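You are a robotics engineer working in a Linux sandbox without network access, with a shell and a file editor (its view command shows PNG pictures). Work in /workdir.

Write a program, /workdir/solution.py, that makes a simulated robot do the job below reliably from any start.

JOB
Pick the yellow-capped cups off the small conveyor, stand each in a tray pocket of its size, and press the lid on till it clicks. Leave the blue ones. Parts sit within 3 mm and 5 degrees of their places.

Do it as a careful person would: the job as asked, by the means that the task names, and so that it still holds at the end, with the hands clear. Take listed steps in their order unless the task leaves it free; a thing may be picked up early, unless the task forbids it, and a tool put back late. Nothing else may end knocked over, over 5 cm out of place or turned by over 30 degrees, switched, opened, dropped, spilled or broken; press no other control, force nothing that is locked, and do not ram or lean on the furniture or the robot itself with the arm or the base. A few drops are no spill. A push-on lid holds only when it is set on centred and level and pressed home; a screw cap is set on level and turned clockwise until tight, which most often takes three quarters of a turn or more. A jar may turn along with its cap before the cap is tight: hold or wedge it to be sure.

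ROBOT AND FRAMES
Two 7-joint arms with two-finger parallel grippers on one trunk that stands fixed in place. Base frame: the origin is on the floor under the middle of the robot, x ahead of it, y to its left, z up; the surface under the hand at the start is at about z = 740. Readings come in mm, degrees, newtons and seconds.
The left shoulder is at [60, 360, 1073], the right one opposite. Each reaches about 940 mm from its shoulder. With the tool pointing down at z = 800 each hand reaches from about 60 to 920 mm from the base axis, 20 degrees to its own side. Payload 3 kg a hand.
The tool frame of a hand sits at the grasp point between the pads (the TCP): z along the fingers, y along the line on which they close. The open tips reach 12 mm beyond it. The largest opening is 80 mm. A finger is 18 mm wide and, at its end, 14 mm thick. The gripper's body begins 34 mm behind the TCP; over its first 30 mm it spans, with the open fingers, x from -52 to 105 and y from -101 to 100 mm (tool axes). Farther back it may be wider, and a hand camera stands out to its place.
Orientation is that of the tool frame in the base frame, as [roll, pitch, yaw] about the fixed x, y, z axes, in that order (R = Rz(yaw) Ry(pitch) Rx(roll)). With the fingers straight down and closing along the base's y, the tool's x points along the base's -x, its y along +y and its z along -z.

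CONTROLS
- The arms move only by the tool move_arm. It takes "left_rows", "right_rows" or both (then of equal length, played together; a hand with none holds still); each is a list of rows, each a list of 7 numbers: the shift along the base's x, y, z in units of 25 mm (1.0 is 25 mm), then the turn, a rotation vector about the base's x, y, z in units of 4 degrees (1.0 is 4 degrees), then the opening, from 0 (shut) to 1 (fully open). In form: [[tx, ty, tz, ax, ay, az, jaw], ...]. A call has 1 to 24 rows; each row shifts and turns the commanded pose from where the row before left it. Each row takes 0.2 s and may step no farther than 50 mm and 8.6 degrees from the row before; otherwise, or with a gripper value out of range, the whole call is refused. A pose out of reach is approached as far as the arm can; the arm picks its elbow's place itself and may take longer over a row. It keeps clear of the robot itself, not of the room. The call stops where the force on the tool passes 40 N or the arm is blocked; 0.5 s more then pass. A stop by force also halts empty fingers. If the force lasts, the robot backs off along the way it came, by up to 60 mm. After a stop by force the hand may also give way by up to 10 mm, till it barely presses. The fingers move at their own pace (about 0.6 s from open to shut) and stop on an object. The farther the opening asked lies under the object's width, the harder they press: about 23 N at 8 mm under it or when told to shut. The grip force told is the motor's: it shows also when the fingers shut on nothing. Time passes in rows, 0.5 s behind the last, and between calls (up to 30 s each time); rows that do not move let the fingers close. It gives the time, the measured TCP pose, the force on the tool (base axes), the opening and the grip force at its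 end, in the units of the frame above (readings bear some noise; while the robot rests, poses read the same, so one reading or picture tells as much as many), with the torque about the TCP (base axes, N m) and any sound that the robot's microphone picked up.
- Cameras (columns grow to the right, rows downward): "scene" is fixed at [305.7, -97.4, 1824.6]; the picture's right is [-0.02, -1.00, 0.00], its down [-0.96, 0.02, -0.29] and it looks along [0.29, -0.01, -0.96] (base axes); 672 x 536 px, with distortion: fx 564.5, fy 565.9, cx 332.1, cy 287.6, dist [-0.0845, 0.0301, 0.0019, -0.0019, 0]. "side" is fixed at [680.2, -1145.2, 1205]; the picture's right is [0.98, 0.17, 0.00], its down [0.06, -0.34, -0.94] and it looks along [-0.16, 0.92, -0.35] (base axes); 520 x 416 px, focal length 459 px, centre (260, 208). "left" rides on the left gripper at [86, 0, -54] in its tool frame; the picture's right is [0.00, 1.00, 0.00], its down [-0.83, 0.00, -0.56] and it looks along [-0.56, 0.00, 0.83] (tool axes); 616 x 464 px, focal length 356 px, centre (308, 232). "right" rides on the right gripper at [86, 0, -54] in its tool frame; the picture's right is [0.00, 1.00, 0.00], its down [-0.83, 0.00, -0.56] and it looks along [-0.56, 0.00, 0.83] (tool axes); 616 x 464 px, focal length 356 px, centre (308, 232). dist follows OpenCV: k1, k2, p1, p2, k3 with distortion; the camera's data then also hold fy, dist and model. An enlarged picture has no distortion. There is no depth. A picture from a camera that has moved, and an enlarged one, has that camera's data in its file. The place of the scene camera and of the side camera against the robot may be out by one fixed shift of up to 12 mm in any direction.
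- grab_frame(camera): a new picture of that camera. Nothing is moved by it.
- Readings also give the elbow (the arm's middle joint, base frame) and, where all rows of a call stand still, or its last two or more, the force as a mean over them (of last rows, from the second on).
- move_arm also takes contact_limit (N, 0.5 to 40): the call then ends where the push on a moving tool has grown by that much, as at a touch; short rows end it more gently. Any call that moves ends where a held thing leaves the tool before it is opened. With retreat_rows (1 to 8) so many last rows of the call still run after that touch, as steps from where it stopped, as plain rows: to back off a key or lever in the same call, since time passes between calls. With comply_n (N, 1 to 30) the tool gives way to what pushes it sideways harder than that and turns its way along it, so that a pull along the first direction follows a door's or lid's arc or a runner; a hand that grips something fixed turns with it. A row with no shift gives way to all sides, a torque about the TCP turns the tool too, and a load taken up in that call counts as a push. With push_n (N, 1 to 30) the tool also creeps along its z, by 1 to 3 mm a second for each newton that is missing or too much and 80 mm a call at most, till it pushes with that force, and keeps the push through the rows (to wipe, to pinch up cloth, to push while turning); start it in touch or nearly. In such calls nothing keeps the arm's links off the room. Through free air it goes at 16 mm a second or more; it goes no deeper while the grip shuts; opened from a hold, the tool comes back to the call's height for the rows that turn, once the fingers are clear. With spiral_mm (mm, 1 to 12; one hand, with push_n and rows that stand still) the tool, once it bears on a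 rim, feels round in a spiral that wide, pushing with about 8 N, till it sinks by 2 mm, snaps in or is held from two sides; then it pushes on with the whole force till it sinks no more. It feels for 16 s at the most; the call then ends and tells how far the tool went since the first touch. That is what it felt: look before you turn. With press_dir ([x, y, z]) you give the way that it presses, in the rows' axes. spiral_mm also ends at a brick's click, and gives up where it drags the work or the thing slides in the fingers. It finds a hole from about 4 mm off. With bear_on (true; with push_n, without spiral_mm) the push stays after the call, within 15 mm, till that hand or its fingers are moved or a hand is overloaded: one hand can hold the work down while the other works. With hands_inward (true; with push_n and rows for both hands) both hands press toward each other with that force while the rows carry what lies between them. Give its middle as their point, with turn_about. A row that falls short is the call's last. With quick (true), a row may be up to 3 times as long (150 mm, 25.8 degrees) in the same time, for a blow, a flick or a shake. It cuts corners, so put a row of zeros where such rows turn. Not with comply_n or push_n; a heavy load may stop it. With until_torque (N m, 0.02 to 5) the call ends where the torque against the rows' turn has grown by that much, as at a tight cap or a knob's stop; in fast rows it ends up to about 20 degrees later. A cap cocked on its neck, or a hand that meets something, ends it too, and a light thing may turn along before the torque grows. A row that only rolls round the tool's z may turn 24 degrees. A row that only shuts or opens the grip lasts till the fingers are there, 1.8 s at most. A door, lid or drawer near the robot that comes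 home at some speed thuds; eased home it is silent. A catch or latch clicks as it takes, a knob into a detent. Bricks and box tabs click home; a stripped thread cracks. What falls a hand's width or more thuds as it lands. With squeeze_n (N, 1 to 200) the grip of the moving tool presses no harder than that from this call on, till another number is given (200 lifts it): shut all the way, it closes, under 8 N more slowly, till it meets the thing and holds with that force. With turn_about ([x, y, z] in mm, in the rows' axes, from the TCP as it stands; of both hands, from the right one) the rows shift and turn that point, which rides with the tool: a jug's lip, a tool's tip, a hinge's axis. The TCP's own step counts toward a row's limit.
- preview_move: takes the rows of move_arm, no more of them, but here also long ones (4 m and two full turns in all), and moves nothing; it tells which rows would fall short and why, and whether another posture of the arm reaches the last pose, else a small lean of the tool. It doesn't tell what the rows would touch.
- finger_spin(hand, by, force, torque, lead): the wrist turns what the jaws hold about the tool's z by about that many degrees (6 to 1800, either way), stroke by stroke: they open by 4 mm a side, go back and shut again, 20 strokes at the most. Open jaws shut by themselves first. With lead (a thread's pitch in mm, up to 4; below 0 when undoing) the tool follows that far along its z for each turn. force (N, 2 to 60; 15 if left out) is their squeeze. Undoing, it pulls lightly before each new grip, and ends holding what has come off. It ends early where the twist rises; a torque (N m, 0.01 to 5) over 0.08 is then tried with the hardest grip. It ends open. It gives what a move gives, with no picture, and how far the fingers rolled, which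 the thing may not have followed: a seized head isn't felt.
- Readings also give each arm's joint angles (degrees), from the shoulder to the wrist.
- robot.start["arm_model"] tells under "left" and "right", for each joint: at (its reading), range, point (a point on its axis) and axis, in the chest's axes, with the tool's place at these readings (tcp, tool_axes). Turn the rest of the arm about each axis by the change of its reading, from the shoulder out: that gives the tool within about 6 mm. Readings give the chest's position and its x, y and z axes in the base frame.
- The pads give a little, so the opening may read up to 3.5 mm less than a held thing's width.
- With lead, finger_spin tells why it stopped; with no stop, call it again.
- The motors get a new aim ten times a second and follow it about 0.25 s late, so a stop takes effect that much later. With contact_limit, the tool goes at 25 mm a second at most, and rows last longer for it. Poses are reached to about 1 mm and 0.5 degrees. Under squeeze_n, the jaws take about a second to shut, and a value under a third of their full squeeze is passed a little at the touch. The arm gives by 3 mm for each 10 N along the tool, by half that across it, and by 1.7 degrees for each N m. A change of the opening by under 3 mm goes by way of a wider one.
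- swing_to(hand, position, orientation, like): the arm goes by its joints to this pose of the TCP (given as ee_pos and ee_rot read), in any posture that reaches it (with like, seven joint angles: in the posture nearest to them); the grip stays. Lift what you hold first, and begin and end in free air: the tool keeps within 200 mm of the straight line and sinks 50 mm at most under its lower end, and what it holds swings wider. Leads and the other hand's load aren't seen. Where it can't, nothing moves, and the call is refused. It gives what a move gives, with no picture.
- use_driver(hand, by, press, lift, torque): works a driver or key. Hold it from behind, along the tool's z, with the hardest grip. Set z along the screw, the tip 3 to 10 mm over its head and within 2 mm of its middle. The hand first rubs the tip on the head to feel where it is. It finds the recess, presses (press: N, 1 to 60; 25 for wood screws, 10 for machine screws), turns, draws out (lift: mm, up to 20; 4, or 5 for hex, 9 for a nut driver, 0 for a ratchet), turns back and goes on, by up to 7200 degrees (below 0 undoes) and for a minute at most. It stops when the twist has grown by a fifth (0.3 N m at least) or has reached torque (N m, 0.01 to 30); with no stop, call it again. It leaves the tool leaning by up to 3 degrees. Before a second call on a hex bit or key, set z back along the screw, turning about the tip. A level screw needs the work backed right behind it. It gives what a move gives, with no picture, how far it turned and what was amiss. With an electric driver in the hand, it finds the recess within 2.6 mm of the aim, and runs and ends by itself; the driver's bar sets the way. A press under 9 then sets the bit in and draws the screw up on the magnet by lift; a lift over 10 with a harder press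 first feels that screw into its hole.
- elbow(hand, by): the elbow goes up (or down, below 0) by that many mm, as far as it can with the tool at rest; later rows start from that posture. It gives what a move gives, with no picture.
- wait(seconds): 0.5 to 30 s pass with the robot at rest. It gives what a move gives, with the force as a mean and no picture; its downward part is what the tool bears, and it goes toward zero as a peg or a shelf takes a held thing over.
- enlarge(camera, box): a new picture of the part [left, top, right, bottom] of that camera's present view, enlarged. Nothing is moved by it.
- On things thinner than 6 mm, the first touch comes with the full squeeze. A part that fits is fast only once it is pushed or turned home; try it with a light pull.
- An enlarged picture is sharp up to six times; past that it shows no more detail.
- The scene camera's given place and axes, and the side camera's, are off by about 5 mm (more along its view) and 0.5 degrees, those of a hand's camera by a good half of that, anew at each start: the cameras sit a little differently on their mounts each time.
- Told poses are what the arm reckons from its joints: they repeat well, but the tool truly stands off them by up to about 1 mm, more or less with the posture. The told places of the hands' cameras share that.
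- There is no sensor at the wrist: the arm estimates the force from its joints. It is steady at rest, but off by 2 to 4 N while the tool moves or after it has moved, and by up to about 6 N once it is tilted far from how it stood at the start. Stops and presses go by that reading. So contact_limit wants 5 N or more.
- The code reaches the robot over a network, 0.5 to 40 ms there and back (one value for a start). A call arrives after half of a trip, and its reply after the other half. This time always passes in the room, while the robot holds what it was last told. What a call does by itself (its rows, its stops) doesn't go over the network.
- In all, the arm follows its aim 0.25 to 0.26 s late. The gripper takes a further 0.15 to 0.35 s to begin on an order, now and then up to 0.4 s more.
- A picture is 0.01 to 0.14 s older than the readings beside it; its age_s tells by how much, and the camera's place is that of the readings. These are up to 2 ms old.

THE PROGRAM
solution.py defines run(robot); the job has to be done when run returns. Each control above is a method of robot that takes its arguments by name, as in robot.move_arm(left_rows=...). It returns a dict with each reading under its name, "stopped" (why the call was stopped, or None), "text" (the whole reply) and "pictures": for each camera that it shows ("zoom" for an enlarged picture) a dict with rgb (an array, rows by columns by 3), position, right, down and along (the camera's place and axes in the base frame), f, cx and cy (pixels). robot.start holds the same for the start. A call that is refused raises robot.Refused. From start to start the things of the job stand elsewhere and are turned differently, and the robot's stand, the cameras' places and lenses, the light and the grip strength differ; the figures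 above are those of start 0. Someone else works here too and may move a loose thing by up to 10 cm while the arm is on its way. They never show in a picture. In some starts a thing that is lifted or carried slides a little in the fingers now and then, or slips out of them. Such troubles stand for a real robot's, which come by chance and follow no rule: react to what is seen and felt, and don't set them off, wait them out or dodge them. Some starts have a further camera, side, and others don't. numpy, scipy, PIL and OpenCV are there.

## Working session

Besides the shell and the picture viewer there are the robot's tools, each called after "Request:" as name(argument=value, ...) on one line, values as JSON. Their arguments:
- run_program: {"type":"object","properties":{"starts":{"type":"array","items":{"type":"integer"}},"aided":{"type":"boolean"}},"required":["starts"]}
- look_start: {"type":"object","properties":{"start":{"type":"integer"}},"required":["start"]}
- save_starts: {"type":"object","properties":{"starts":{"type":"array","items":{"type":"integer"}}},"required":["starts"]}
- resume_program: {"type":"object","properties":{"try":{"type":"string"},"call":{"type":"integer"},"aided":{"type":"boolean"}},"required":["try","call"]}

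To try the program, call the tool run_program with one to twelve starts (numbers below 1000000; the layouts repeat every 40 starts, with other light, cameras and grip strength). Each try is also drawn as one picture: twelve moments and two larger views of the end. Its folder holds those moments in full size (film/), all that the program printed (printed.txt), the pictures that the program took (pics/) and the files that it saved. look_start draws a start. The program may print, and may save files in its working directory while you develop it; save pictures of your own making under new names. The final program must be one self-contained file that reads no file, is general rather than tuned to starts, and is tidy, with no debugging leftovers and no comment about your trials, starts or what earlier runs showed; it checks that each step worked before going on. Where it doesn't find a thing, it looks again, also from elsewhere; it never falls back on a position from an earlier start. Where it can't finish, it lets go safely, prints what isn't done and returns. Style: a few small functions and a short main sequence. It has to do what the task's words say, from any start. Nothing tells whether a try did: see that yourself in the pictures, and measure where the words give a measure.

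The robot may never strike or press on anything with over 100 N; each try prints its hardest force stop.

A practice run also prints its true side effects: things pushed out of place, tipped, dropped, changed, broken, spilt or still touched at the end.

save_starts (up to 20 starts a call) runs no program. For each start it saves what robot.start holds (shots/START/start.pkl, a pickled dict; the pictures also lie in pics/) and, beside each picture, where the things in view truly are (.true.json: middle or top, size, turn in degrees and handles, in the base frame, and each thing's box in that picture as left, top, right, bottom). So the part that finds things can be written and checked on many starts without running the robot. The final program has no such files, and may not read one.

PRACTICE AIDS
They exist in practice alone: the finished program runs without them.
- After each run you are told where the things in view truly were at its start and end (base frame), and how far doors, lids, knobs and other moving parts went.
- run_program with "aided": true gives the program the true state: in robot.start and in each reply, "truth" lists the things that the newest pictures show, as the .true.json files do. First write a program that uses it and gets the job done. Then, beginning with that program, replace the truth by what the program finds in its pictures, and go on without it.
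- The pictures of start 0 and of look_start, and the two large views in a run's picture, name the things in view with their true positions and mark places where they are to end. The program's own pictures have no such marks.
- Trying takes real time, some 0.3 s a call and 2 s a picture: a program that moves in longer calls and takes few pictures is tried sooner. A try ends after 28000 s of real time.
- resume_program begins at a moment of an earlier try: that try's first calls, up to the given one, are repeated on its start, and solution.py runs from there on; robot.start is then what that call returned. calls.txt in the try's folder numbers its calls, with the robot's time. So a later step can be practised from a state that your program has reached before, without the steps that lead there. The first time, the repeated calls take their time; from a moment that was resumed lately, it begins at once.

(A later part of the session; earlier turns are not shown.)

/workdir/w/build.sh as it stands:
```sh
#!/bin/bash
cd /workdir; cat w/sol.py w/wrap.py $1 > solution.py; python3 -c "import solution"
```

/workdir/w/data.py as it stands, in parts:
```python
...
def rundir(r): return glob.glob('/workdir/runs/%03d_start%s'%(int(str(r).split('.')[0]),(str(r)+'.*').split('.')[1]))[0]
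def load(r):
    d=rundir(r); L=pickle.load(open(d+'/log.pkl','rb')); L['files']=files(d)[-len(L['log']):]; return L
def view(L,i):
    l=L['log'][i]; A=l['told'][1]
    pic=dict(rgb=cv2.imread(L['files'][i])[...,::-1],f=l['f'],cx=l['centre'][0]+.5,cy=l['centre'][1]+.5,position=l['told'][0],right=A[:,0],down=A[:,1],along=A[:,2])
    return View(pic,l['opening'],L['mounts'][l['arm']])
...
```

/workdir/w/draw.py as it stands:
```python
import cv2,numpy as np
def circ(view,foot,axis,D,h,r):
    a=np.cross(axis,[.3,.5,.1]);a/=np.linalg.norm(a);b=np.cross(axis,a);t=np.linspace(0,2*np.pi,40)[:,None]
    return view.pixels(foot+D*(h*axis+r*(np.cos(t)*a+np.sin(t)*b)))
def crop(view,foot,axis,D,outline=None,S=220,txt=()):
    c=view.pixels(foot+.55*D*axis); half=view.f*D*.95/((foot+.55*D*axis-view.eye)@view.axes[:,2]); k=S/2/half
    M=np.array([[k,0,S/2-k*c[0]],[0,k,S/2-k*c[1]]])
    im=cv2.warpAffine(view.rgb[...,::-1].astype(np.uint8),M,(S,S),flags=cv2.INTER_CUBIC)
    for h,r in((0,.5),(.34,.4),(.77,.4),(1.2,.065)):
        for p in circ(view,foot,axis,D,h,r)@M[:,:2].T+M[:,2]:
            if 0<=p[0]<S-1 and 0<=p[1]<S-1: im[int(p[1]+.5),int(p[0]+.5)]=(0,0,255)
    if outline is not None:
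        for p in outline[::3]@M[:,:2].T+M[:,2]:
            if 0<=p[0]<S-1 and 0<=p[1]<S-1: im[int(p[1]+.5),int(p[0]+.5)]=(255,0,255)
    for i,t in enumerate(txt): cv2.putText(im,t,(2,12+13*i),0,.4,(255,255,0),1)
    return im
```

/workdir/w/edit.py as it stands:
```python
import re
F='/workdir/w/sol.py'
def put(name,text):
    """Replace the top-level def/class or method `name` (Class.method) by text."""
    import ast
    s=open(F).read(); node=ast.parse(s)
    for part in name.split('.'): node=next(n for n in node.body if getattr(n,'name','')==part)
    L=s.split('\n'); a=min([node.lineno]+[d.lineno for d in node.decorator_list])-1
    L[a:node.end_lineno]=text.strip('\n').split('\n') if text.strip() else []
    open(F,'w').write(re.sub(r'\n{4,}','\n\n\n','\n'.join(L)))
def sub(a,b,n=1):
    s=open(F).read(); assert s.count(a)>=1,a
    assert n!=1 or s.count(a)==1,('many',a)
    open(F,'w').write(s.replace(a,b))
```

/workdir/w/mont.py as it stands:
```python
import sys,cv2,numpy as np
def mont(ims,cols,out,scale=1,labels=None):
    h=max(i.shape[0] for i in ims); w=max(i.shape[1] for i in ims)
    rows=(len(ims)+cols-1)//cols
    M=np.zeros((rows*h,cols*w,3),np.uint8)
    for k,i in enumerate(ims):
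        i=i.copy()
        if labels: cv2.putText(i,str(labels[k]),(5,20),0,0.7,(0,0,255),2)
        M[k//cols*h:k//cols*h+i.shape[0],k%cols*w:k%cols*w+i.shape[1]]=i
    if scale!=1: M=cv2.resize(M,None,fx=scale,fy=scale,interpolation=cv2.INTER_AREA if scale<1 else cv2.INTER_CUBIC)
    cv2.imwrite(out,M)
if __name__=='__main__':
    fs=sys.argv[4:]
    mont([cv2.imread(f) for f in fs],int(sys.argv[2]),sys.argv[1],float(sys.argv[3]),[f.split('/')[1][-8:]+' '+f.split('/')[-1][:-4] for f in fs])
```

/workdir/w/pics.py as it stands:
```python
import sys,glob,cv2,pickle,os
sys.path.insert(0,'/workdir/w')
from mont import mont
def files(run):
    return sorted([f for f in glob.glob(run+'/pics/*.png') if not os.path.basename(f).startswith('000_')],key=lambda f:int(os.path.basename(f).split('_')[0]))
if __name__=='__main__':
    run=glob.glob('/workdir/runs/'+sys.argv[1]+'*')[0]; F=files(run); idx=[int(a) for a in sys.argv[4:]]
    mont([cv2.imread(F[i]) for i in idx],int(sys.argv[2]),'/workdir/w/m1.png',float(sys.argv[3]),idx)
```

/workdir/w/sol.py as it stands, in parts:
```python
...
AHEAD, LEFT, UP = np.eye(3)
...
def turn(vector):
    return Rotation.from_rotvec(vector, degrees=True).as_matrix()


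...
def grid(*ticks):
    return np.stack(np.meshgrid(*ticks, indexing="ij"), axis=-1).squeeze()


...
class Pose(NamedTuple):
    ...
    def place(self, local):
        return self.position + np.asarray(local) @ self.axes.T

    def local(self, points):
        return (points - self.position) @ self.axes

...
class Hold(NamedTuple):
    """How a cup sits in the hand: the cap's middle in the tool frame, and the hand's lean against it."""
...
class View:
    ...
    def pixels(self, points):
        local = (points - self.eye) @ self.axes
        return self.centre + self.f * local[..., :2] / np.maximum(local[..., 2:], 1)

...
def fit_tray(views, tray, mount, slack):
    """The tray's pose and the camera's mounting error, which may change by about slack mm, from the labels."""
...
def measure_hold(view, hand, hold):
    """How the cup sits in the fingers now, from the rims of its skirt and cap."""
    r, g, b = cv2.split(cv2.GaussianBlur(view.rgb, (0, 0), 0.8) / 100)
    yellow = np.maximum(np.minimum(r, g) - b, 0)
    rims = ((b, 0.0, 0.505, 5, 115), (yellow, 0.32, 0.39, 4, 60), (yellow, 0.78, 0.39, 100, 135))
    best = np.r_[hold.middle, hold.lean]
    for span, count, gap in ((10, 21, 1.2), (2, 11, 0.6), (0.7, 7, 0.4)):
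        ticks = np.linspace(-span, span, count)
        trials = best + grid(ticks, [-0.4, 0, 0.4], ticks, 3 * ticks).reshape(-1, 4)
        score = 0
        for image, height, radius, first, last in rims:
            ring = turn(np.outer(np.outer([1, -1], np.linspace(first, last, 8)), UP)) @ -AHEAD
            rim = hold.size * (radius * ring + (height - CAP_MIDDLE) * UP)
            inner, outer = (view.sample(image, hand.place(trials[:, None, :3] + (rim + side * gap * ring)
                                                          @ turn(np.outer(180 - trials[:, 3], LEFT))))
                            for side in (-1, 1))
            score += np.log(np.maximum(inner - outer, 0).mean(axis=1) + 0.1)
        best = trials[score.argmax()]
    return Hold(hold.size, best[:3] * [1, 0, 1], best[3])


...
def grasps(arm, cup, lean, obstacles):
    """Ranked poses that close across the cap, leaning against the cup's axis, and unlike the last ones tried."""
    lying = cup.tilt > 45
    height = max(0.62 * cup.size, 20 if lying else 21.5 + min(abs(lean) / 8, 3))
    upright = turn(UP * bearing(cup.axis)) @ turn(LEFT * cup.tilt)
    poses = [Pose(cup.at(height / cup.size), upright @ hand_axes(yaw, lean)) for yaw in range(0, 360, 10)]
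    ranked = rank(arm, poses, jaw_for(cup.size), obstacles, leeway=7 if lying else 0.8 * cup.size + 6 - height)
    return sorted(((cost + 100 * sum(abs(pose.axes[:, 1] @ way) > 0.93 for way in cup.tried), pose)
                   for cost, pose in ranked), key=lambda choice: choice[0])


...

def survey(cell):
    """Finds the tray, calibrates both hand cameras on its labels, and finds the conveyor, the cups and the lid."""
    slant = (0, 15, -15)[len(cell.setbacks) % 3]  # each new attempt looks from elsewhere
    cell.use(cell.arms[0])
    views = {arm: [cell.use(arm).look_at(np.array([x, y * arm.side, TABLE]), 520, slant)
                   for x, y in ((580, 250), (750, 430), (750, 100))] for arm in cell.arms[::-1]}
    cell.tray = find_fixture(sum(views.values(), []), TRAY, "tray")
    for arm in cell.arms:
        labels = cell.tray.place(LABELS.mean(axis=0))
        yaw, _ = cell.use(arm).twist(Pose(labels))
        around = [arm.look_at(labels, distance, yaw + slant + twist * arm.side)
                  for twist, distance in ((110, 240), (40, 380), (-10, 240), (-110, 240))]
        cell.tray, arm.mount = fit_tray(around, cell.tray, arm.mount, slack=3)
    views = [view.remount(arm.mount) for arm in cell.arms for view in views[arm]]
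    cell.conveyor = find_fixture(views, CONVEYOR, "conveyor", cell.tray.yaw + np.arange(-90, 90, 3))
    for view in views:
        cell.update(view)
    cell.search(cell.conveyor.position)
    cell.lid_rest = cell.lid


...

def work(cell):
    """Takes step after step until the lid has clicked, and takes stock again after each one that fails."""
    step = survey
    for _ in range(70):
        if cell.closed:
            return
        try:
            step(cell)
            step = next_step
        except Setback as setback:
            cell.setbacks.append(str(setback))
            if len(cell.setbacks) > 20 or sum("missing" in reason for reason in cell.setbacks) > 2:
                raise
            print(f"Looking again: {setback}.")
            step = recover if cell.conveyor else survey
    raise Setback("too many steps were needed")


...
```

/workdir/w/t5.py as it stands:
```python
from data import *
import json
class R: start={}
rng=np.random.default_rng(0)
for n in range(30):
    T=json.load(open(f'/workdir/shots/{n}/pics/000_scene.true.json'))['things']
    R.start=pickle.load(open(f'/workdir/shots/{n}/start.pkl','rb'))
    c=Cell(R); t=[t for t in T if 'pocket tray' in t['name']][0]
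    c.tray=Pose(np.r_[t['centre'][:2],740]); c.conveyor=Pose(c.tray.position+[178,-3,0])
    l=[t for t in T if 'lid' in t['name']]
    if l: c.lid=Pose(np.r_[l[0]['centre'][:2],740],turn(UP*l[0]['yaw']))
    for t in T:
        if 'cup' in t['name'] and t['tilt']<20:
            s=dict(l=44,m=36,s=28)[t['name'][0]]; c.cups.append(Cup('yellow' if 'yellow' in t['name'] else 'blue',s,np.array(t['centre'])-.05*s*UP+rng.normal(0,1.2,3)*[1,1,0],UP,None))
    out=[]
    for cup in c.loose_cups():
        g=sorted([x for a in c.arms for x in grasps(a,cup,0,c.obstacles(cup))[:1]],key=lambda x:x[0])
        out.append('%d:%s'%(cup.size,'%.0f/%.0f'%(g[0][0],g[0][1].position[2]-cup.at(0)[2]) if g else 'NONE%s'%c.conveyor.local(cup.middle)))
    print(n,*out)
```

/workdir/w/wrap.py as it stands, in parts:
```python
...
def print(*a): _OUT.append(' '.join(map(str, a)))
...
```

```bash
cd /workdir/w; cat > t7.py <<'EOF'
from data import *
import re
for r in sys.argv[1:]:
    Ls=open(rundir(r)+'/log.txt').read().split('\n')
    def P(l): a=re.findall(r'\[(-?[\d.]+), (-?[\d.]+), (-?[\d.]+)\] \[(-?[\d.]+), (-?[\d.]+), (-?[\d.]+)\] F',l)[0]; return np.array(a,float)
    for i,l in enumerate(Ls):
        if l.startswith('MEASURE_HOLD'):
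            a=P(Ls[i+1]); sp='spiral' in Ls[i+2]; b=P(Ls[i+2])
            tr=[x for x in Ls[:i] if x.startswith('FIT_TRAY')][-1]; t=np.array(re.findall(r'-?\d+\.\d*',tr)[:4],float); T=Pose(t[:3],turn(UP*t[3]))
            print(r,Ls[i+1].split()[2],l.split()[1],'yaw',a[5],'loc',T.local(a[:3]),'SP %s'%(b[:3]-a[:3]) if sp else '',re.findall(r'change \[.*?\]',l)[0],re.findall(r'd=\[.*?\]',l))
EOF
python3 t7.py 13.19 13.9 13.10 13.11 13.12 13.13
```

```text
13.19 r 44 yaw 164.7 loc [33.65 88.72 37.  ]  change [0. 0. 0.] ['d=[ 1.1  0.2 -0.8]']
13.19 l 44 yaw 60.2 loc [-25.32  88.26  47.2 ]  change [-1.  -0.   0.4] ['d=[ 0.6  2.  -1. ]']
13.19 l 36 yaw -180.0 loc [-25.46 -31.21  39.1 ] SP [-4.2  2.1 -8.4] change [0.7 0.  0.2] ['d=[-0.2  0.  -0.6]']
13.19 l 36 yaw 105.0 loc [-24.85  24.86  38.3 ] SP [-0.6  1.1 -6.7] change [1.8 0.  0.6] ['d=[-0.2  1.7 -0.9]']
13.19 r 36 yaw -179.8 loc [ 33.83 -32.36  31.8 ]  change [-0.6  0.  -0.4] ['d=[1.9 0.4 0.1]']
13.19 r 36 yaw -30.2 loc [31.89 27.62 32.6 ]  change [ 2.4 -0.   0.2] ['d=[ 1.  -0.4 -0.1]']
13.19 r 28 yaw -134.8 loc [-25.72 -88.1   39.3 ] SP [ 0.3  0.8 -7.2] change [ 0. -0.  1.] ['d=[ 0.5  0.6 -0.8]']
13.19 r 28 yaw 149.6 loc [ 33.14 -87.5   31.9 ]  change [-0.4  0.   0.6] ['d=[ 0.4 -0.6 -0.1]']
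13.9 r 44 yaw -30.1 loc [-26.04  88.1   37.1 ]  change [ 0.5 -0.  -0.8] ['d=[0.2 0.6 0.8]']
13.9 l 44 yaw 165.2 loc [33.28 88.05 37.8 ]  change [-0.2  0.   0. ] ['d=[ 1.  -0.5 -0.1]']
13.9 l 36 yaw 180.0 loc [-25.61 -32.47  33.2 ]  change [0.4 0.  0. ] ['d=[0.8 0.  0.6]']
13.9 r 36 yaw 164.9 loc [ 32.4  -30.89  38.8 ] SP [-0.3  1.3 -7. ] change [-0.8  0.   0. ] ['d=[0.4 0.6 0.4]']
13.9 r 36 yaw -134.7 loc [-25.71  25.49  32.6 ]  change [-0.6  0.   0.2] ['d=[-0.3  0.9  0.1]']
13.9 r 36 yaw 150.0 loc [34.3  26.37 38.6 ] SP [-2.7  0.2 -6.4] change [ 0.1  0.  -0.4] ['d=[ 0.5 -0.  -0.5]']
13.9 r 28 yaw -134.7 loc [-25.26 -88.2   32.2 ]  change [0.6 0.  0.4] ['d=[ 0.1  1.  -0.4]']
13.9 r 28 yaw -150.2 loc [ 33.76 -87.5   30.9 ]  change [ 0.2  0.  -0.8] ['d=[0.6 0.7 0.1]']
13.10 r 44 yaw -30.0 loc [-25.33  87.87  38.3 ]  change [-0.9  0.   1.3] ['d=[-0.6  0.5 -0.1]']
13.10 l 44 yaw 150.1 loc [34.01 88.37 37.8 ]  change [-0.4 -0.   0.4] ['d=[-1.5  1.3  0.1]']
13.10 l 36 yaw 150.1 loc [-25.57 -32.21  38.8 ] SP [ 0.6 -0.1 -6.8] change [ 1.2 -0.  -0.4] ['d=[-3.2  1.1  0.3]']
13.10 r 36 yaw -179.7 loc [ 33.13 -32.37  33.  ]  change [-1.5  0.   1.1] ['d=[ 0.7 -0.6 -1.6]']
13.10 r 36 yaw -134.8 loc [-25.07  27.06  39.7 ] SP [-3.6 -1.7 -7.3] change [ 1.3  0.  -2.1] ['d=[-1.1 -2.1  1.9]']
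13.10 r 36 yaw 150.3 loc [32.71 26.26 32.7 ]  change [-1.3  0.   0.7] ['d=[-0.3  0.1 -0.3]']
13.10 r 28 yaw -135.4 loc [-157.99 -119.54  160.8 ]  change [ 2.9  0.  -3.1] ['d=[-1.6 -2.9  2.4]']
13.10 r 28 yaw -134.7 loc [-24.79 -87.53  38.8 ] SP [ 0.8 -3.7 -7.9] change [ 1.3  0.  -1.9] ['d=[-1.9 -1.7  1.6]']
13.10 r 28 yaw -135.0 loc [ 36.76 -85.77  41.3 ] SP [-4.  -2.4 -6.7] change [ 3.   0.  -2.5] ['d=[-1.  -2.4  0.3]']
13.11 r 44 yaw -45.4 loc [-26.02  87.87  37.8 ]  change [-0.  0.  0.] ['d=[-1.1  1.2  0.7]']
13.11 l 44 yaw 150.2 loc [32.54 88.89 37.8 ]  change [-1.4  0.   0.8] ['d=[-1.   1.1 -0.1]']
13.11 l 36 yaw 105.0 loc [-26.01  26.    38.4 ] SP [ 0.2  3.6 -6.6] change [-0.2 -0.   0. ] ['d=[ 0.1  1.4 -0.6]']
13.11 r 36 yaw -164.7 loc [ 34.41 -31.91  39.3 ] SP [-0.1 -0.1 -7.1] change [ 0.2  0.  -0.2] ['d=[0.3 0.1 0.1]']
13.11 r 36 yaw 134.8 loc [-25.74 -32.21  38.5 ] SP [-3.5  1.7 -6. ] change [-0.1  0.  -0.2] ['d=[-0.2  0.5  0.8]']
13.11 r 36 yaw 150.1 loc [33.92 26.55 39.7 ] SP [ 0.5 -0.4 -6.7] change [-0.2  0.   0.2] ['d=[0.4 0.3 0.5]']
13.11 r 28 yaw 134.7 loc [-25.41 -88.36  39.5 ] SP [-0.9 -0.9 -7.5] change [0.1 0.  0.6] ['d=[ 0.2  0.3 -0. ]']
13.11 r 28 yaw -164.8 loc [ 34.55 -88.24  31.6 ]  change [ 0.3  0.  -2. ] ['d=[ 0.2 -0.3  0.5]']
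13.12 r 44 yaw -45.1 loc [-26.1   88.85  37.9 ]  change [1.2 0.  0.6] ['d=[-0.6  0.9 -0.4]']
13.12 l 44 yaw 150.6 loc [32.65 89.17 37.3 ]  change [-1.9 -0.   1.5] ['d=[-1.6  0.1 -1.8]']
13.12 l 36 yaw 104.8 loc [-27.19  30.53  40.4 ] SP [ 2.7 -0.7 -8.3] change [-5.3 -0.   4.3] ['d=[ 0.5 -3.6 -4.6]']
13.12 r 36 yaw 179.6 loc [ 34.92 -31.9   38.9 ] SP [-0.1  0.7 -7.2] change [0.8 0.  0. ] ['d=[-3.1  0.4 -0.8]']
13.12 r 36 yaw -134.9 loc [-26.56 -32.89  39.5 ] SP [ 0.2 -0.1 -7.2] change [-1.2  0.   0.2] ['d=[-1.4 -0.8 -0.7]']
13.12 r 36 yaw 150.0 loc [34.86 25.75 32.5 ]  change [1.3 0.  0.4] ['d=[-3.1  1.6 -0.6]']
13.12 r 28 yaw 134.7 loc [-24.6  -88.56  37.7 ] SP [-2.5 -0.5 -6.4] change [ 1.8 -0.  -0.4] ['d=[-2.3  2.9 -0.2]']
13.12 r 28 yaw -165.1 loc [ 34.86 -88.13  33.4 ]  change [0.7 0.  1.2] ['d=[-2.3  0.7 -1.1]']
13.13 r 44 yaw -44.9 loc [-25.65  87.86  37.3 ]  change [-0.4  0.   0.2] ['d=[ 0.  -1.  -0.1]']
13.13 l 44 yaw 150.0 loc [34.57 86.91 38.4 ]  change [0.8 0.  1. ] ['d=[ 0.5 -0.3 -0.3]']
13.13 l 36 yaw 104.9 loc [-26.8   24.58  38.8 ] SP [-5.6 -1.4 -7.1] change [ 0.6  0.  -0.2] ['d=[ 0.8 -0.1 -0.5]']
13.13 r 36 yaw -179.9 loc [ 33.09 -32.61  32.3 ]  change [-0.7 -0.   0.8] ['d=[ 0.6  0.7 -1.1]']
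13.13 r 36 yaw -135.2 loc [-25.99 -32.65  39.  ] SP [-1.3  0.6 -6.7] change [ 0.  -0.   0.6] ['d=[-0.8 -0.6 -0.5]']
13.13 r 36 yaw 150.2 loc [33.84 27.2  31.7 ]  change [-0.8  0.  -0.2] ['d=[-0.1 -0.2 -1.4]']
13.13 r 28 yaw -134.9 loc [-24.82 -88.33  39.3 ] SP [-2.   0.9 -7.8] change [ 0.8 -0.   0.6] ['d=[-1.  -0.3 -0.7]']
13.13 r 28 yaw 150.2 loc [ 34.88 -87.81  39.3 ] SP [-1.   0.5 -7.4] change [ 1. -0.  1.] ['d=[-0.1  0.5 -0.1]']
```

```bash
cd /workdir/w; export OMP_NUM_THREADS=1; cat > t8.py <<'EOF'
from data import *
ims=[];lab=[];A=[]
for r in sys.argv[1:]:
    L=load(r)
    for i,l in enumerate(L['log']):
        if 'hold' not in l: continue
        v=view(L,i); h=Hold(*l['hold']); hand=Pose(*l['pose']); m=measure_hold(v,hand,h); A.append(np.r_[m.middle-h.middle,m.lean-h.lean])
        if abs(m.middle-h.middle).max()>1.7 or abs(m.lean-h.lean)>2.5:
            print(r,i,h.size,m.middle-h.middle,m.lean-h.lean)
            im=cv2.resize(np.uint8(v.rgb[...,::-1]),None,fx=1.5,fy=1.5)
            for H,col in((h,(0,255,0)),(m,(0,0,255))):
                for height,radius in((0,.505),(.32,.39),(.78,.39)):
                    ring=turn(np.outer(range(0,360,12),UP))@AHEAD
                    for p in v.pixels(hand.place(H.middle+H.size*(radius*ring+(height-.55)*UP)@turn((180-H.lean)*LEFT))): cv2.circle(im,tuple(np.int32(p*1.5+.75)),1,col,-1)
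            p=np.int32(v.pixels(hand.place(h.middle))*1.5); ims.append(im[p[1]-150:p[1]+150,p[0]-150:p[0]+150]); lab.append(f'{r} {i}')
print(len(A),np.mean(A,0),np.std(A,0))
mont(ims[:12],4,'/workdir/w/m1.png',1,lab)
EOF
python3 t8.py 13.19 13.9 13.10 13.11 13.12 13.13; grep "FIT_TRAY.*\], *.*\|FIT_TRAY.*, " ../runs/013_start1[02]/log.txt
```

```text
13.19 45 36 [1.8 0.  0.6] -1.799999999999999
13.19 52 36 [ 2.4  -0.    0.23] -0.7000000000000002
13.10 40 36 [-1.53  0.    1.1 ] 4.6
13.10 43 36 [ 1.3   0.   -2.13] 3.6999999999999997
13.10 49 28 [ 2.9   0.   -3.13] 3.500000000000001
13.10 53 28 [ 1.3  0.  -1.9] 2.400000000000001
13.10 56 28 [ 3.    0.   -2.47] 3.8999999999999986
13.11 49 28 [0.13 0.   0.63] 3.0
13.11 52 28 [ 0.33  0.   -1.97] 0.40000000000000036
13.12 33 44 [-1.9 -0.   1.5] 0.0
13.12 36 36 [-5.3 -0.   4.3] 1.8000000000000003
13.12 49 28 [ 1.8 -0.  -0.4] 0.0
49 [0.12 0.   0.12 0.9 ] [1.33 0.   1.13 1.36]
../runs/013_start10/log.txt:FIT_TRAY [ 563.9 -169.7  740. ] 0.06 [1.8, -2.93, 4.23, 0.07, -0.09, 0.3] (0.1s)
../runs/013_start10/log.txt:FIT_TRAY [ 565.  -169.3  740. ] -0.28 [-1.49, -1.81, -0.56, -0.03, 0.07, -0.12] (0.1s)
../runs/013_start10/log.txt:FIT_TRAY [ 563.5 -169.9  740. ] 0.15 [1.91, -4.67, 4.31, -0.3, -0.23, 0.39] (0.1s)
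../runs/013_start10/log.txt:FIT_TRAY [ 565.1 -169.6  740. ] -0.54 [0.12, -1.48, -0.55, 0.13, -0.35, -0.03] (0.1s)
../runs/013_start12/log.txt:FIT_TRAY [ 562.6 -220.   740. ] 0.05 [-2.25, -0.93, -2.05, -0.15, -0.27, 0.11] (0.1s)
../runs/013_start12/log.txt:FIT_TRAY [ 564.1 -219.2  740. ] 0.29 [-3.18, -4.04, 3.33, -0.44, 0.39, -0.19] (0.1s)
../runs/013_start12/log.txt:FIT_TRAY [ 562.8 -220.9  740. ] -0.36 [-4.36, -2.36, -1.78, -0.33, 0.13, 0.61] (0.1s)
../runs/013_start12/log.txt:FIT_TRAY [ 564.  -219.5  740. ] 0.32 [-2.53, -4.5, 3.18, -0.53, 0.23, -0.21] (0.1s)
```

View /workdir/w/m1.png

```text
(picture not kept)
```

```bash
cd /workdir; ls -d runs/013*; grep -n "FIT_TRAY\|FIND_FIX\|Looking" runs/013_start10/log.txt | head -12;  grep -n "FIT_TRAY\|FIND_FIX\|Looking" runs/013_start12/log.txt | head -12; sed -n 1,45p runs/013_start10/log.txt | cut -c1-150
```

```text
runs/013_start10
runs/013_start11
runs/013_start12
runs/013_start13
runs/013_start19
runs/013_start9
15:FIND_FIXTURE [ 566.3 -167.9  740. ] -0.25 (3.6s)
24:FIT_TRAY [ 563.9 -169.7  740. ] 0.06 [1.8, -2.93, 4.23, 0.07, -0.09, 0.3] (0.1s)
35:FIT_TRAY [ 565.  -169.3  740. ] -0.28 [-1.49, -1.81, -0.56, -0.03, 0.07, -0.12] (0.1s)
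36:FIND_FIXTURE [ 741.7 -167.5  740. ] 0.22 (2.1s)
58:FIND_FIXTURE [ 564.7 -168.2  740. ] 0.25 (3.6s)
67:FIT_TRAY [ 563.5 -169.9  740. ] 0.15 [1.91, -4.67, 4.31, -0.3, -0.23, 0.39] (0.1s)
78:FIT_TRAY [ 565.1 -169.6  740. ] -0.54 [0.12, -1.48, -0.55, 0.13, -0.35, -0.03] (0.1s)
79:FIND_FIXTURE [ 741.6 -170.5  740. ] 0.21 (1.8s)
104:FIT_TRAY [ 565.2 -169.   740. ] -0.66  (0.0s)
109:FIT_TRAY [ 564.3 -170.1  740. ] -0.12  (0.0s)
129:FIT_TRAY [ 564.6 -170.1  740. ] -0.24  (0.0s)
150:FIT_TRAY [ 564.7 -171.1  740. ] -0.09  (0.0s)
15:FIND_FIXTURE [ 565.  -219.2  740. ] 0.25 (3.3s)
24:FIT_TRAY [ 562.6 -220.   740. ] 0.05 [-2.25, -0.93, -2.05, -0.15, -0.27, 0.11] (0.1s)
35:FIT_TRAY [ 564.1 -219.2  740. ] 0.29 [-3.18, -4.04, 3.33, -0.44, 0.39, -0.19] (0.1s)
36:FIND_FIXTURE [ 743.1 -220.7  740. ] 0.54 (2.1s)
58:FIND_FIXTURE [ 565.  -219.2  740. ] 0.25 (3.2s)
67:FIT_TRAY [ 562.8 -220.9  740. ] -0.36 [-4.36, -2.36, -1.78, -0.33, 0.13, 0.61] (0.1s)
78:FIT_TRAY [ 564.  -219.5  740. ] 0.32 [-2.53, -4.5, 3.18, -0.53, 0.23, -0.21] (0.1s)
79:FIND_FIXTURE [ 742.2 -221.2  740. ] 0.32 (2.0s)
104:FIT_TRAY [ 563.9 -219.   740. ] 0.37  (0.0s)
109:FIT_TRAY [ 563.7 -221.1  740. ] -0.29  (0.0s)
129:FIT_TRAY [ 562.6 -220.6  740. ] -0.36  (0.0s)
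150:FIT_TRAY [ 562.  -219.8  740. ] -0.62  (0.0s)
  #1 t3 l 11  [330.1, 620.5, 1032.6] [-179.8, 0.1, 179.9] F [1.0, 0.4, 0.8] op 80.0  
  #2 t6 r 11  [374.5, -250.1, 1116.9] [-179.8, 0.0, -179.9] F [0.1, 0.1, -1.7] op 80.0  
  #3 PIC 0 survey
  #4 t8 r 7  [545.3, -430.0, 1118.4] [180.0, -0.1, -179.9] F [-2.1, -0.2, -0.1] op 80.0  
  #5 PIC 1 survey
  #6 t11 r 9  [544.5, -100.6, 1117.0] [179.9, -0.1, -180.0] F [-0.8, -0.5, 0.0] op 80.0  
  #7 PIC 2 survey
  #8 t15 r 15  [330.1, -618.1, 1033.1] [180.0, 0.1, 179.9] F [-2.1, -0.1, -1.0] op 80.0  
  #9 t18 l 10  [374.5, 250.4, 1118.0] [179.7, 0.0, -179.9] F [0.1, 1.1, -0.5] op 80.0  
  #10 PIC 3 survey
  #11 t20 l 7  [545.7, 430.4, 1117.8] [179.9, -0.1, -180.0] F [-0.8, 0.1, 0.4] op 80.0  
  #12 PIC 4 survey
  #13 t23 l 9  [545.0, 100.1, 1117.0] [179.9, -0.1, -180.0] F [0.6, 0.2, 0.6] op 80.0  
  #14 PIC 5 survey
FIND_FIXTURE [ 566.3 -167.9  740. ] -0.25 (3.6s)
  #15 t30 l 10  [461.9, -181.5, 903.4] [-179.7, 0.1, -164.7] F [-0.1, 0.7, 0.0] op 80.0  
  #16 PIC 6 survey
  #17 t33 l 9  [434.4, -66.4, 1019.2] [180.0, 0.3, 125.4] F [0.3, 1.2, 0.5] op 80.0  
  #18 PIC 7 survey
  #19 t35 l 7  [521.2, -123.1, 902.5] [-179.9, -0.5, 75.1] F [0.3, 0.0, 1.4] op 80.0  
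  #20 PIC 8 survey
  #21 t38 l 13  [552.5, -188.7, 904.5] [179.7, 0.3, -24.9] F [-0.2, 1.5, 0.5] op 80.0  
  #22 PIC 9 survey
FIT_TRAY [ 563.9 -169.7  740. ] 0.06 [1.8, -2.93, 4.23, 0.07, -0.09, 0.3] (0.1s)
  #23 t44 l 24  [345.4, 557.7, 1022.8] [-179.9, 0.1, 164.6] F [1.0, -0.1, 2.0] op 80.0  
  #24 t45 l 2  [328.6, 620.7, 1032.0] [-179.5, 0.0, -179.6] F [-0.1, -0.2, 0.8] op 80.0  
  #25 t48 r 13  [470.5, -138.5, 903.1] [179.7, 0.2, 137.9] F [0.0, 0.0, 0.4] op 80.0  
  #26 PIC 10 survey
  #27 t51 r 9  [394.2, -229.8, 1019.1] [-179.9, -0.1, -152.1] F [-0.6, 0.8, -0.8] op 80.0  
  #28 PIC 11 survey
  #29 t54 r 7  [495.3, -219.8, 903.8] [-179.9, 0.2, -102.0] F [-0.6, 1.2, 0.2] op 80.0  
  #30 PIC 12 survey
  #31 t57 r 13  [553.5, -172.8, 903.3] [-179.9, -0.2, -1.9] F [-1.4, -0.1, 0.2] op 80.0  
  #32 PIC 13 survey
FIT_TRAY [ 565.  -169.3  740. ] -0.28 [-1.49, -1.81, -0.56, -0.03, 0.07, -0.12] (0.1s)
FIND_FIXTURE [ 741.7 -167.5  740. ] 0.22 (2.1s)
   seen y36(740,95,825)/7 y44(720,162,833)/10 | loose 2 missing 8 lid [489.1 154.  740. ] 41.7
   seen y28(802,55,819)/8 y36(741,99,827)/8 y44(726,163,830)/5 | loose 3 missing 8 lid [489.1 154.  740. ] 41.7
   seen y28(801,56,819)/11 y36(779,-102,824)/9 y36(742,94,824)/9 y36(735,-216,827)/8 y44(725,160,831)/6 b28(744,-161,820)/6 b36(748,32,823)/4 | loose 
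   seen y36(781,-102,824)/8 y36(736,-222,827)/6 y44(724,-287,829)/6 b44(754,-357,827)/5 b28(748,-163,818)/4 | loose 6 missing 8 lid [489.1 154.  740. 
   seen y36(781,-105,827)/6 y36(774,-441,824)/7 y36(739,-224,827)/6 y44(729,-289,829) y28(712,-453,821)/14 b44(757,-358,827)/4 b28(749,-163,818) | loo
   seen y28(802,56,820)/10 y36(782,-103,821) y36(768,-435,825)/5 y36(742,92,826)/10 y36(738,-221,823) y44(727,158,830) y44(726,-287,827) y28(708,-447,
  #33 t67 r 23  [329.6, -619.5, 1032.4] [-179.9, 0.0, 179.6] F [-0.7, 0.1, -0.1] op 80.0  
  #34 t68 l 1  [329.6, 619.5, 1032.8] [179.9, 0.1, 179.7] F [0.0, 0.8, 0.8] op 80.0  
  #35 t71 r 10  [375.3, -249.4, 1117.2] [-179.8, 0.1, -179.8] F [-2.4, -0.1, -0.5] op 80.0  
```

```bash
cd /workdir/w; export OMP_NUM_THREADS=1; python3 - <<'EOF'
from edit import *
sub("""        survey(cell)
        work(cell)""","""        work(cell)""")
sub("""    for span, count, gap in ((10, 21, 1.2), (2, 11, 0.6), (0.7, 7, 0.4)):
        ticks = np.linspace(-span, span, count)
        trials = best + grid(ticks, [-0.4, 0, 0.4], ticks, 3 * ticks).reshape(-1, 4)""","""    for span, count, gap in ((10, 21, 1.2), (2, 11, 0.6), (0.7, 7, 0.4)):
        ticks = np.linspace(-span, span, count)
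        trials = best + grid(ticks, gap * np.arange(-2, 3), ticks, 3 * ticks).reshape(-1, 4)""")
EOF
cat > t9.py <<'EOF'
from data import *
A=[]
for r in sys.argv[1:]:
    L=load(r); tray=Pose(*L['tray'])
    for i,l in enumerate(L['log']):
        if l['tag']=='inspect_tray':
            v=view(L,i); tray,_=fit_tray([v],tray,L['mounts'][l['arm']],0); T=[t for t in l['truth'] if 'pocket tray' in t['name']]; te=tray.position-T[0]['centre'] if T else None
        if 'hold' not in l: continue
        T=[t for t in l['truth'] if 'pocket tray' in t['name']]
        if i<17: continue
        v=view(L,i); h=Hold(*l['hold']); hand=Pose(*l['pose']); m=measure_hold(v,hand,h)
        c=min((np.array(t['centre']) for t in l['truth']),key=lambda c:norm(c-hand.position))
        if te is None: continue
        e=(hand.place(h.middle)-c-te)*[1,1,0]@hand.axes; A.append([e[0],e[1],m.middle[0]-h.middle[0],m.middle[2]-h.middle[2],m.lean-h.lean,te[0],te[1]]); print(r,i,l['arm'][0],h.size,np.array(A[-1]))
A=np.array(A); print(A.mean(0),A.std(0))
for k in(0,.25,.5,.75,1): print(k,np.sqrt(((A[:,0]+k*A[:,2])**2).mean()))
print(np.linalg.lstsq(np.c_[A[:,2:5],np.ones(len(A))],-A[:,0],rcond=None)[:2])
EOF
python3 t9.py 13.19 13.9 13.10 13.11 13.12 13.13
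```

```text
13.19 35 r 44 [ 0.04 -0.06 -0.23  0.23  0.7   1.15  0.25]
13.19 39 l 44 [ 2.1  -0.96 -0.97  0.37  0.    0.84  0.57]
13.19 42 l 36 [ 0.33 -0.96  0.67  0.17 -0.5   0.83  0.96]
13.19 45 l 36 [-1.24 -1.28  1.8   0.6  -1.8   1.23  1.52]
13.19 49 r 36 [ 0.17 -0.08 -0.6  -0.4   1.9   1.48  0.48]
13.19 52 r 36 [-2.01  0.98  2.5   0.13 -0.6   1.23  0.64]
13.19 55 r 28 [0.68 1.32 0.   1.   0.5  1.9  0.14]
13.19 58 r 28 [ 0.81 -1.21 -0.37  0.6   1.8   1.31  0.23]
13.9 29 r 44 [-1.56  0.64  0.53 -0.77 -0.7   1.36  0.68]
13.9 33 l 44 [-0.11 -0.97 -0.23  0.    1.9   0.94  0.57]
13.9 36 l 36 [-0.35 -0.16  0.4   0.    1.8   0.84  0.17]
13.9 40 r 36 [ 1.51 -0.21 -0.77  0.    1.8   1.21  0.61]
13.9 43 r 36 [ 0.9   0.93 -0.57  0.17  0.7   0.6   0.48]
13.9 46 r 36 [-0.39 -0.23  0.1  -0.33  1.2   0.38  0.29]
13.9 49 r 28 [-0.49  0.7   0.4   0.6   1.2   0.72  0.55]
13.9 52 r 28 [-0.24 -0.01  0.2  -0.8   1.2   0.55  0.66]
13.10 29 r 44 [-0.13  1.06 -0.6   1.    0.    0.85  0.94]
13.10 33 l 44 [ 1.01  1.32 -0.37  0.37  0.7  -1.67 -0.14]
13.10 36 l 36 [ 0.92  0.2   1.07 -0.23  0.7  -1.4  -0.13]
13.10 40 r 36 [ 1.03 -1.68 -1.07  0.23  0.7   0.23  1.08]
13.10 43 r 36 [ 1.15 -0.69 -1.8   0.4   1.8   0.13  0.1 ]
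13.10 46 r 36 [ 1.07 -1.12 -1.2   0.6   1.2   0.11  1.14]
13.10 49 r 28 [ 1.38 -2.4  -0.2  -0.4   1.8  -0.31  1.86]
13.10 53 r 28 [ 1.82 -0.7  -1.47  0.47  2.5  -0.19  0.98]
13.10 56 r 28 [-1.08 -1.21  0.47 -0.9  -2.1   0.01  0.23]
13.11 29 r 44 [-0.84  0.11 -0.03  0.03 -0.1  -0.43  0.67]
13.11 33 l 44 [ 2.24 -0.37 -1.43  0.83 -0.7  -0.07  1.  ]
13.11 36 l 36 [ 0.63  0.81 -0.23  0.   -0.5  -0.61  0.77]
13.11 40 r 36 [-0.52 -1.59  0.23 -0.23  1.9  -0.39  1.6 ]
13.11 43 r 36 [-0.4  -0.07 -0.13 -0.23  1.2  -0.53  0.93]
13.11 46 r 36 [-0.82 -0.88  0.    0.    1.8  -0.07  1.58]
13.11 49 r 28 [-0.76 -0.74  0.37  0.63  2.3   0.31  1.25]
13.11 52 r 28 [ 0.26 -0.41  0.33 -1.97  0.6   0.96  0.34]
13.12 29 r 44 [-2.02  0.8   1.2   0.63 -0.7   0.5   0.84]
13.12 33 l 44 [ 2.69  0.84 -0.4   0.    0.   -1.29 -1.06]
13.12 36 l 36 [ 1.58  2.06 -0.43 -0.4   0.7  -2.39 -0.56]
13.12 40 r 36 [ 1.04 -0.78  0.83  0.    1.1  -1.27  1.19]
13.12 43 r 36 [ 2.91 -1.37 -1.23  0.23  0.   -1.22  1.32]
13.12 46 r 36 [ 0.71 -0.36  1.2   0.4   0.6  -1.19  0.96]
13.12 49 r 28 [ 0.12  0.5   2.03 -0.63  0.7  -1.26  1.24]
13.12 52 r 28 [ 0.04  0.52  0.53  1.23 -1.4  -1.69  0.3 ]
13.13 29 r 44 [ 2.35  0.63 -0.4   0.23 -0.6  -0.88  0.8 ]
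13.13 33 l 44 [ 1.65 -0.5   0.83  1.    0.5   2.8  -1.09]
13.13 36 l 36 [-0.94 -1.77  0.57 -0.17  1.8   2.37  0.76]
13.13 40 r 36 [ 1.5   1.69 -0.67  0.83  1.3   1.4  -0.99]
13.13 43 r 36 [ 0.39  1.16  0.27  0.37  0.5   0.29 -1.14]
13.13 46 r 36 [ 2.1  -0.23 -0.83 -0.17  1.2   1.12 -0.67]
13.13 49 r 28 [-0.03  1.34  0.8   0.6   1.7   0.52 -0.69]
13.13 52 r 28 [ 0.49 -0.2   1.    1.    1.1   1.33 -0.06]
[ 0.44 -0.11  0.04  0.15  0.68  0.26  0.49] [1.17 0.99 0.89 0.58 1.06 1.11 0.72]
0 1.254352141801593
0.25 1.142205454833685
0.5 1.065782724886029
0.75 1.0330430012749876
1 1.0480879631524542
(array([ 0.82, -0.2 ,  0.04, -0.48]), array([40.22]))
```

```bash
cd /workdir/w; export OMP_NUM_THREADS=1; python3 - <<'EOF'
from edit import *
sub("20 if lying else 21.5 + min(abs(lean) / 8, 3))","20 if lying else 23 + min(abs(lean) / 8, 2))")
s=open('t5.py').read()
s=s.replace("T=json.load(open(f'/workdir/shots/{n}/pics/000_scene.true.json'))['things']","T=list({tuple(t['centre']):t for f in glob.glob(f'/workdir/shots/{n}/pics/*.true.json') for t in json.load(open(f))['things']}.values())")
s=s.replace("t=[t for t in T if 'pocket tray' in t['name']][0]","t=[dict(centre=np.array(t['centre'])-o) for t in T for w,o in (('pocket tray',0),('medium blue',[184,200,0]),('large blue',[192,-190,0]),('small blue',[182,5,0])) if w in t['name']][0]")
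open('t5.py','w').write(s)
EOF
./build.sh; python3 t5.py
```

```text
Traceback (most recent call last):
  File "/workdir/w/t5.py", line 8, in <module>
    c=Cell(R); t=[dict(centre=np.array(t['centre'])-o) for t in T for w,o in (('pocket tray',0),('medium blue',[184,200,0]),('large blue',[192,-190,0]),('small blue',[182,5,0])) if w in t['name']][0]
                 ~~~~~~~~~~~~~~~~~~~~~~~~~~~~~~~~~~~~~~~~~~~~~~~~~~~~~~~~~~~~~~~~~~~~~~~~~~~~~~~~~~~~~~~~~~~~~~~~~~~~~~~~~~~~~~~~~~~~~~~~~~~~~~~~~~~~~~~~~~~~~~~~~~~~~~~~~~~~~~~~~~~~~~~~~~~~~~~~~~~^^^
IndexError: list index out of range
```

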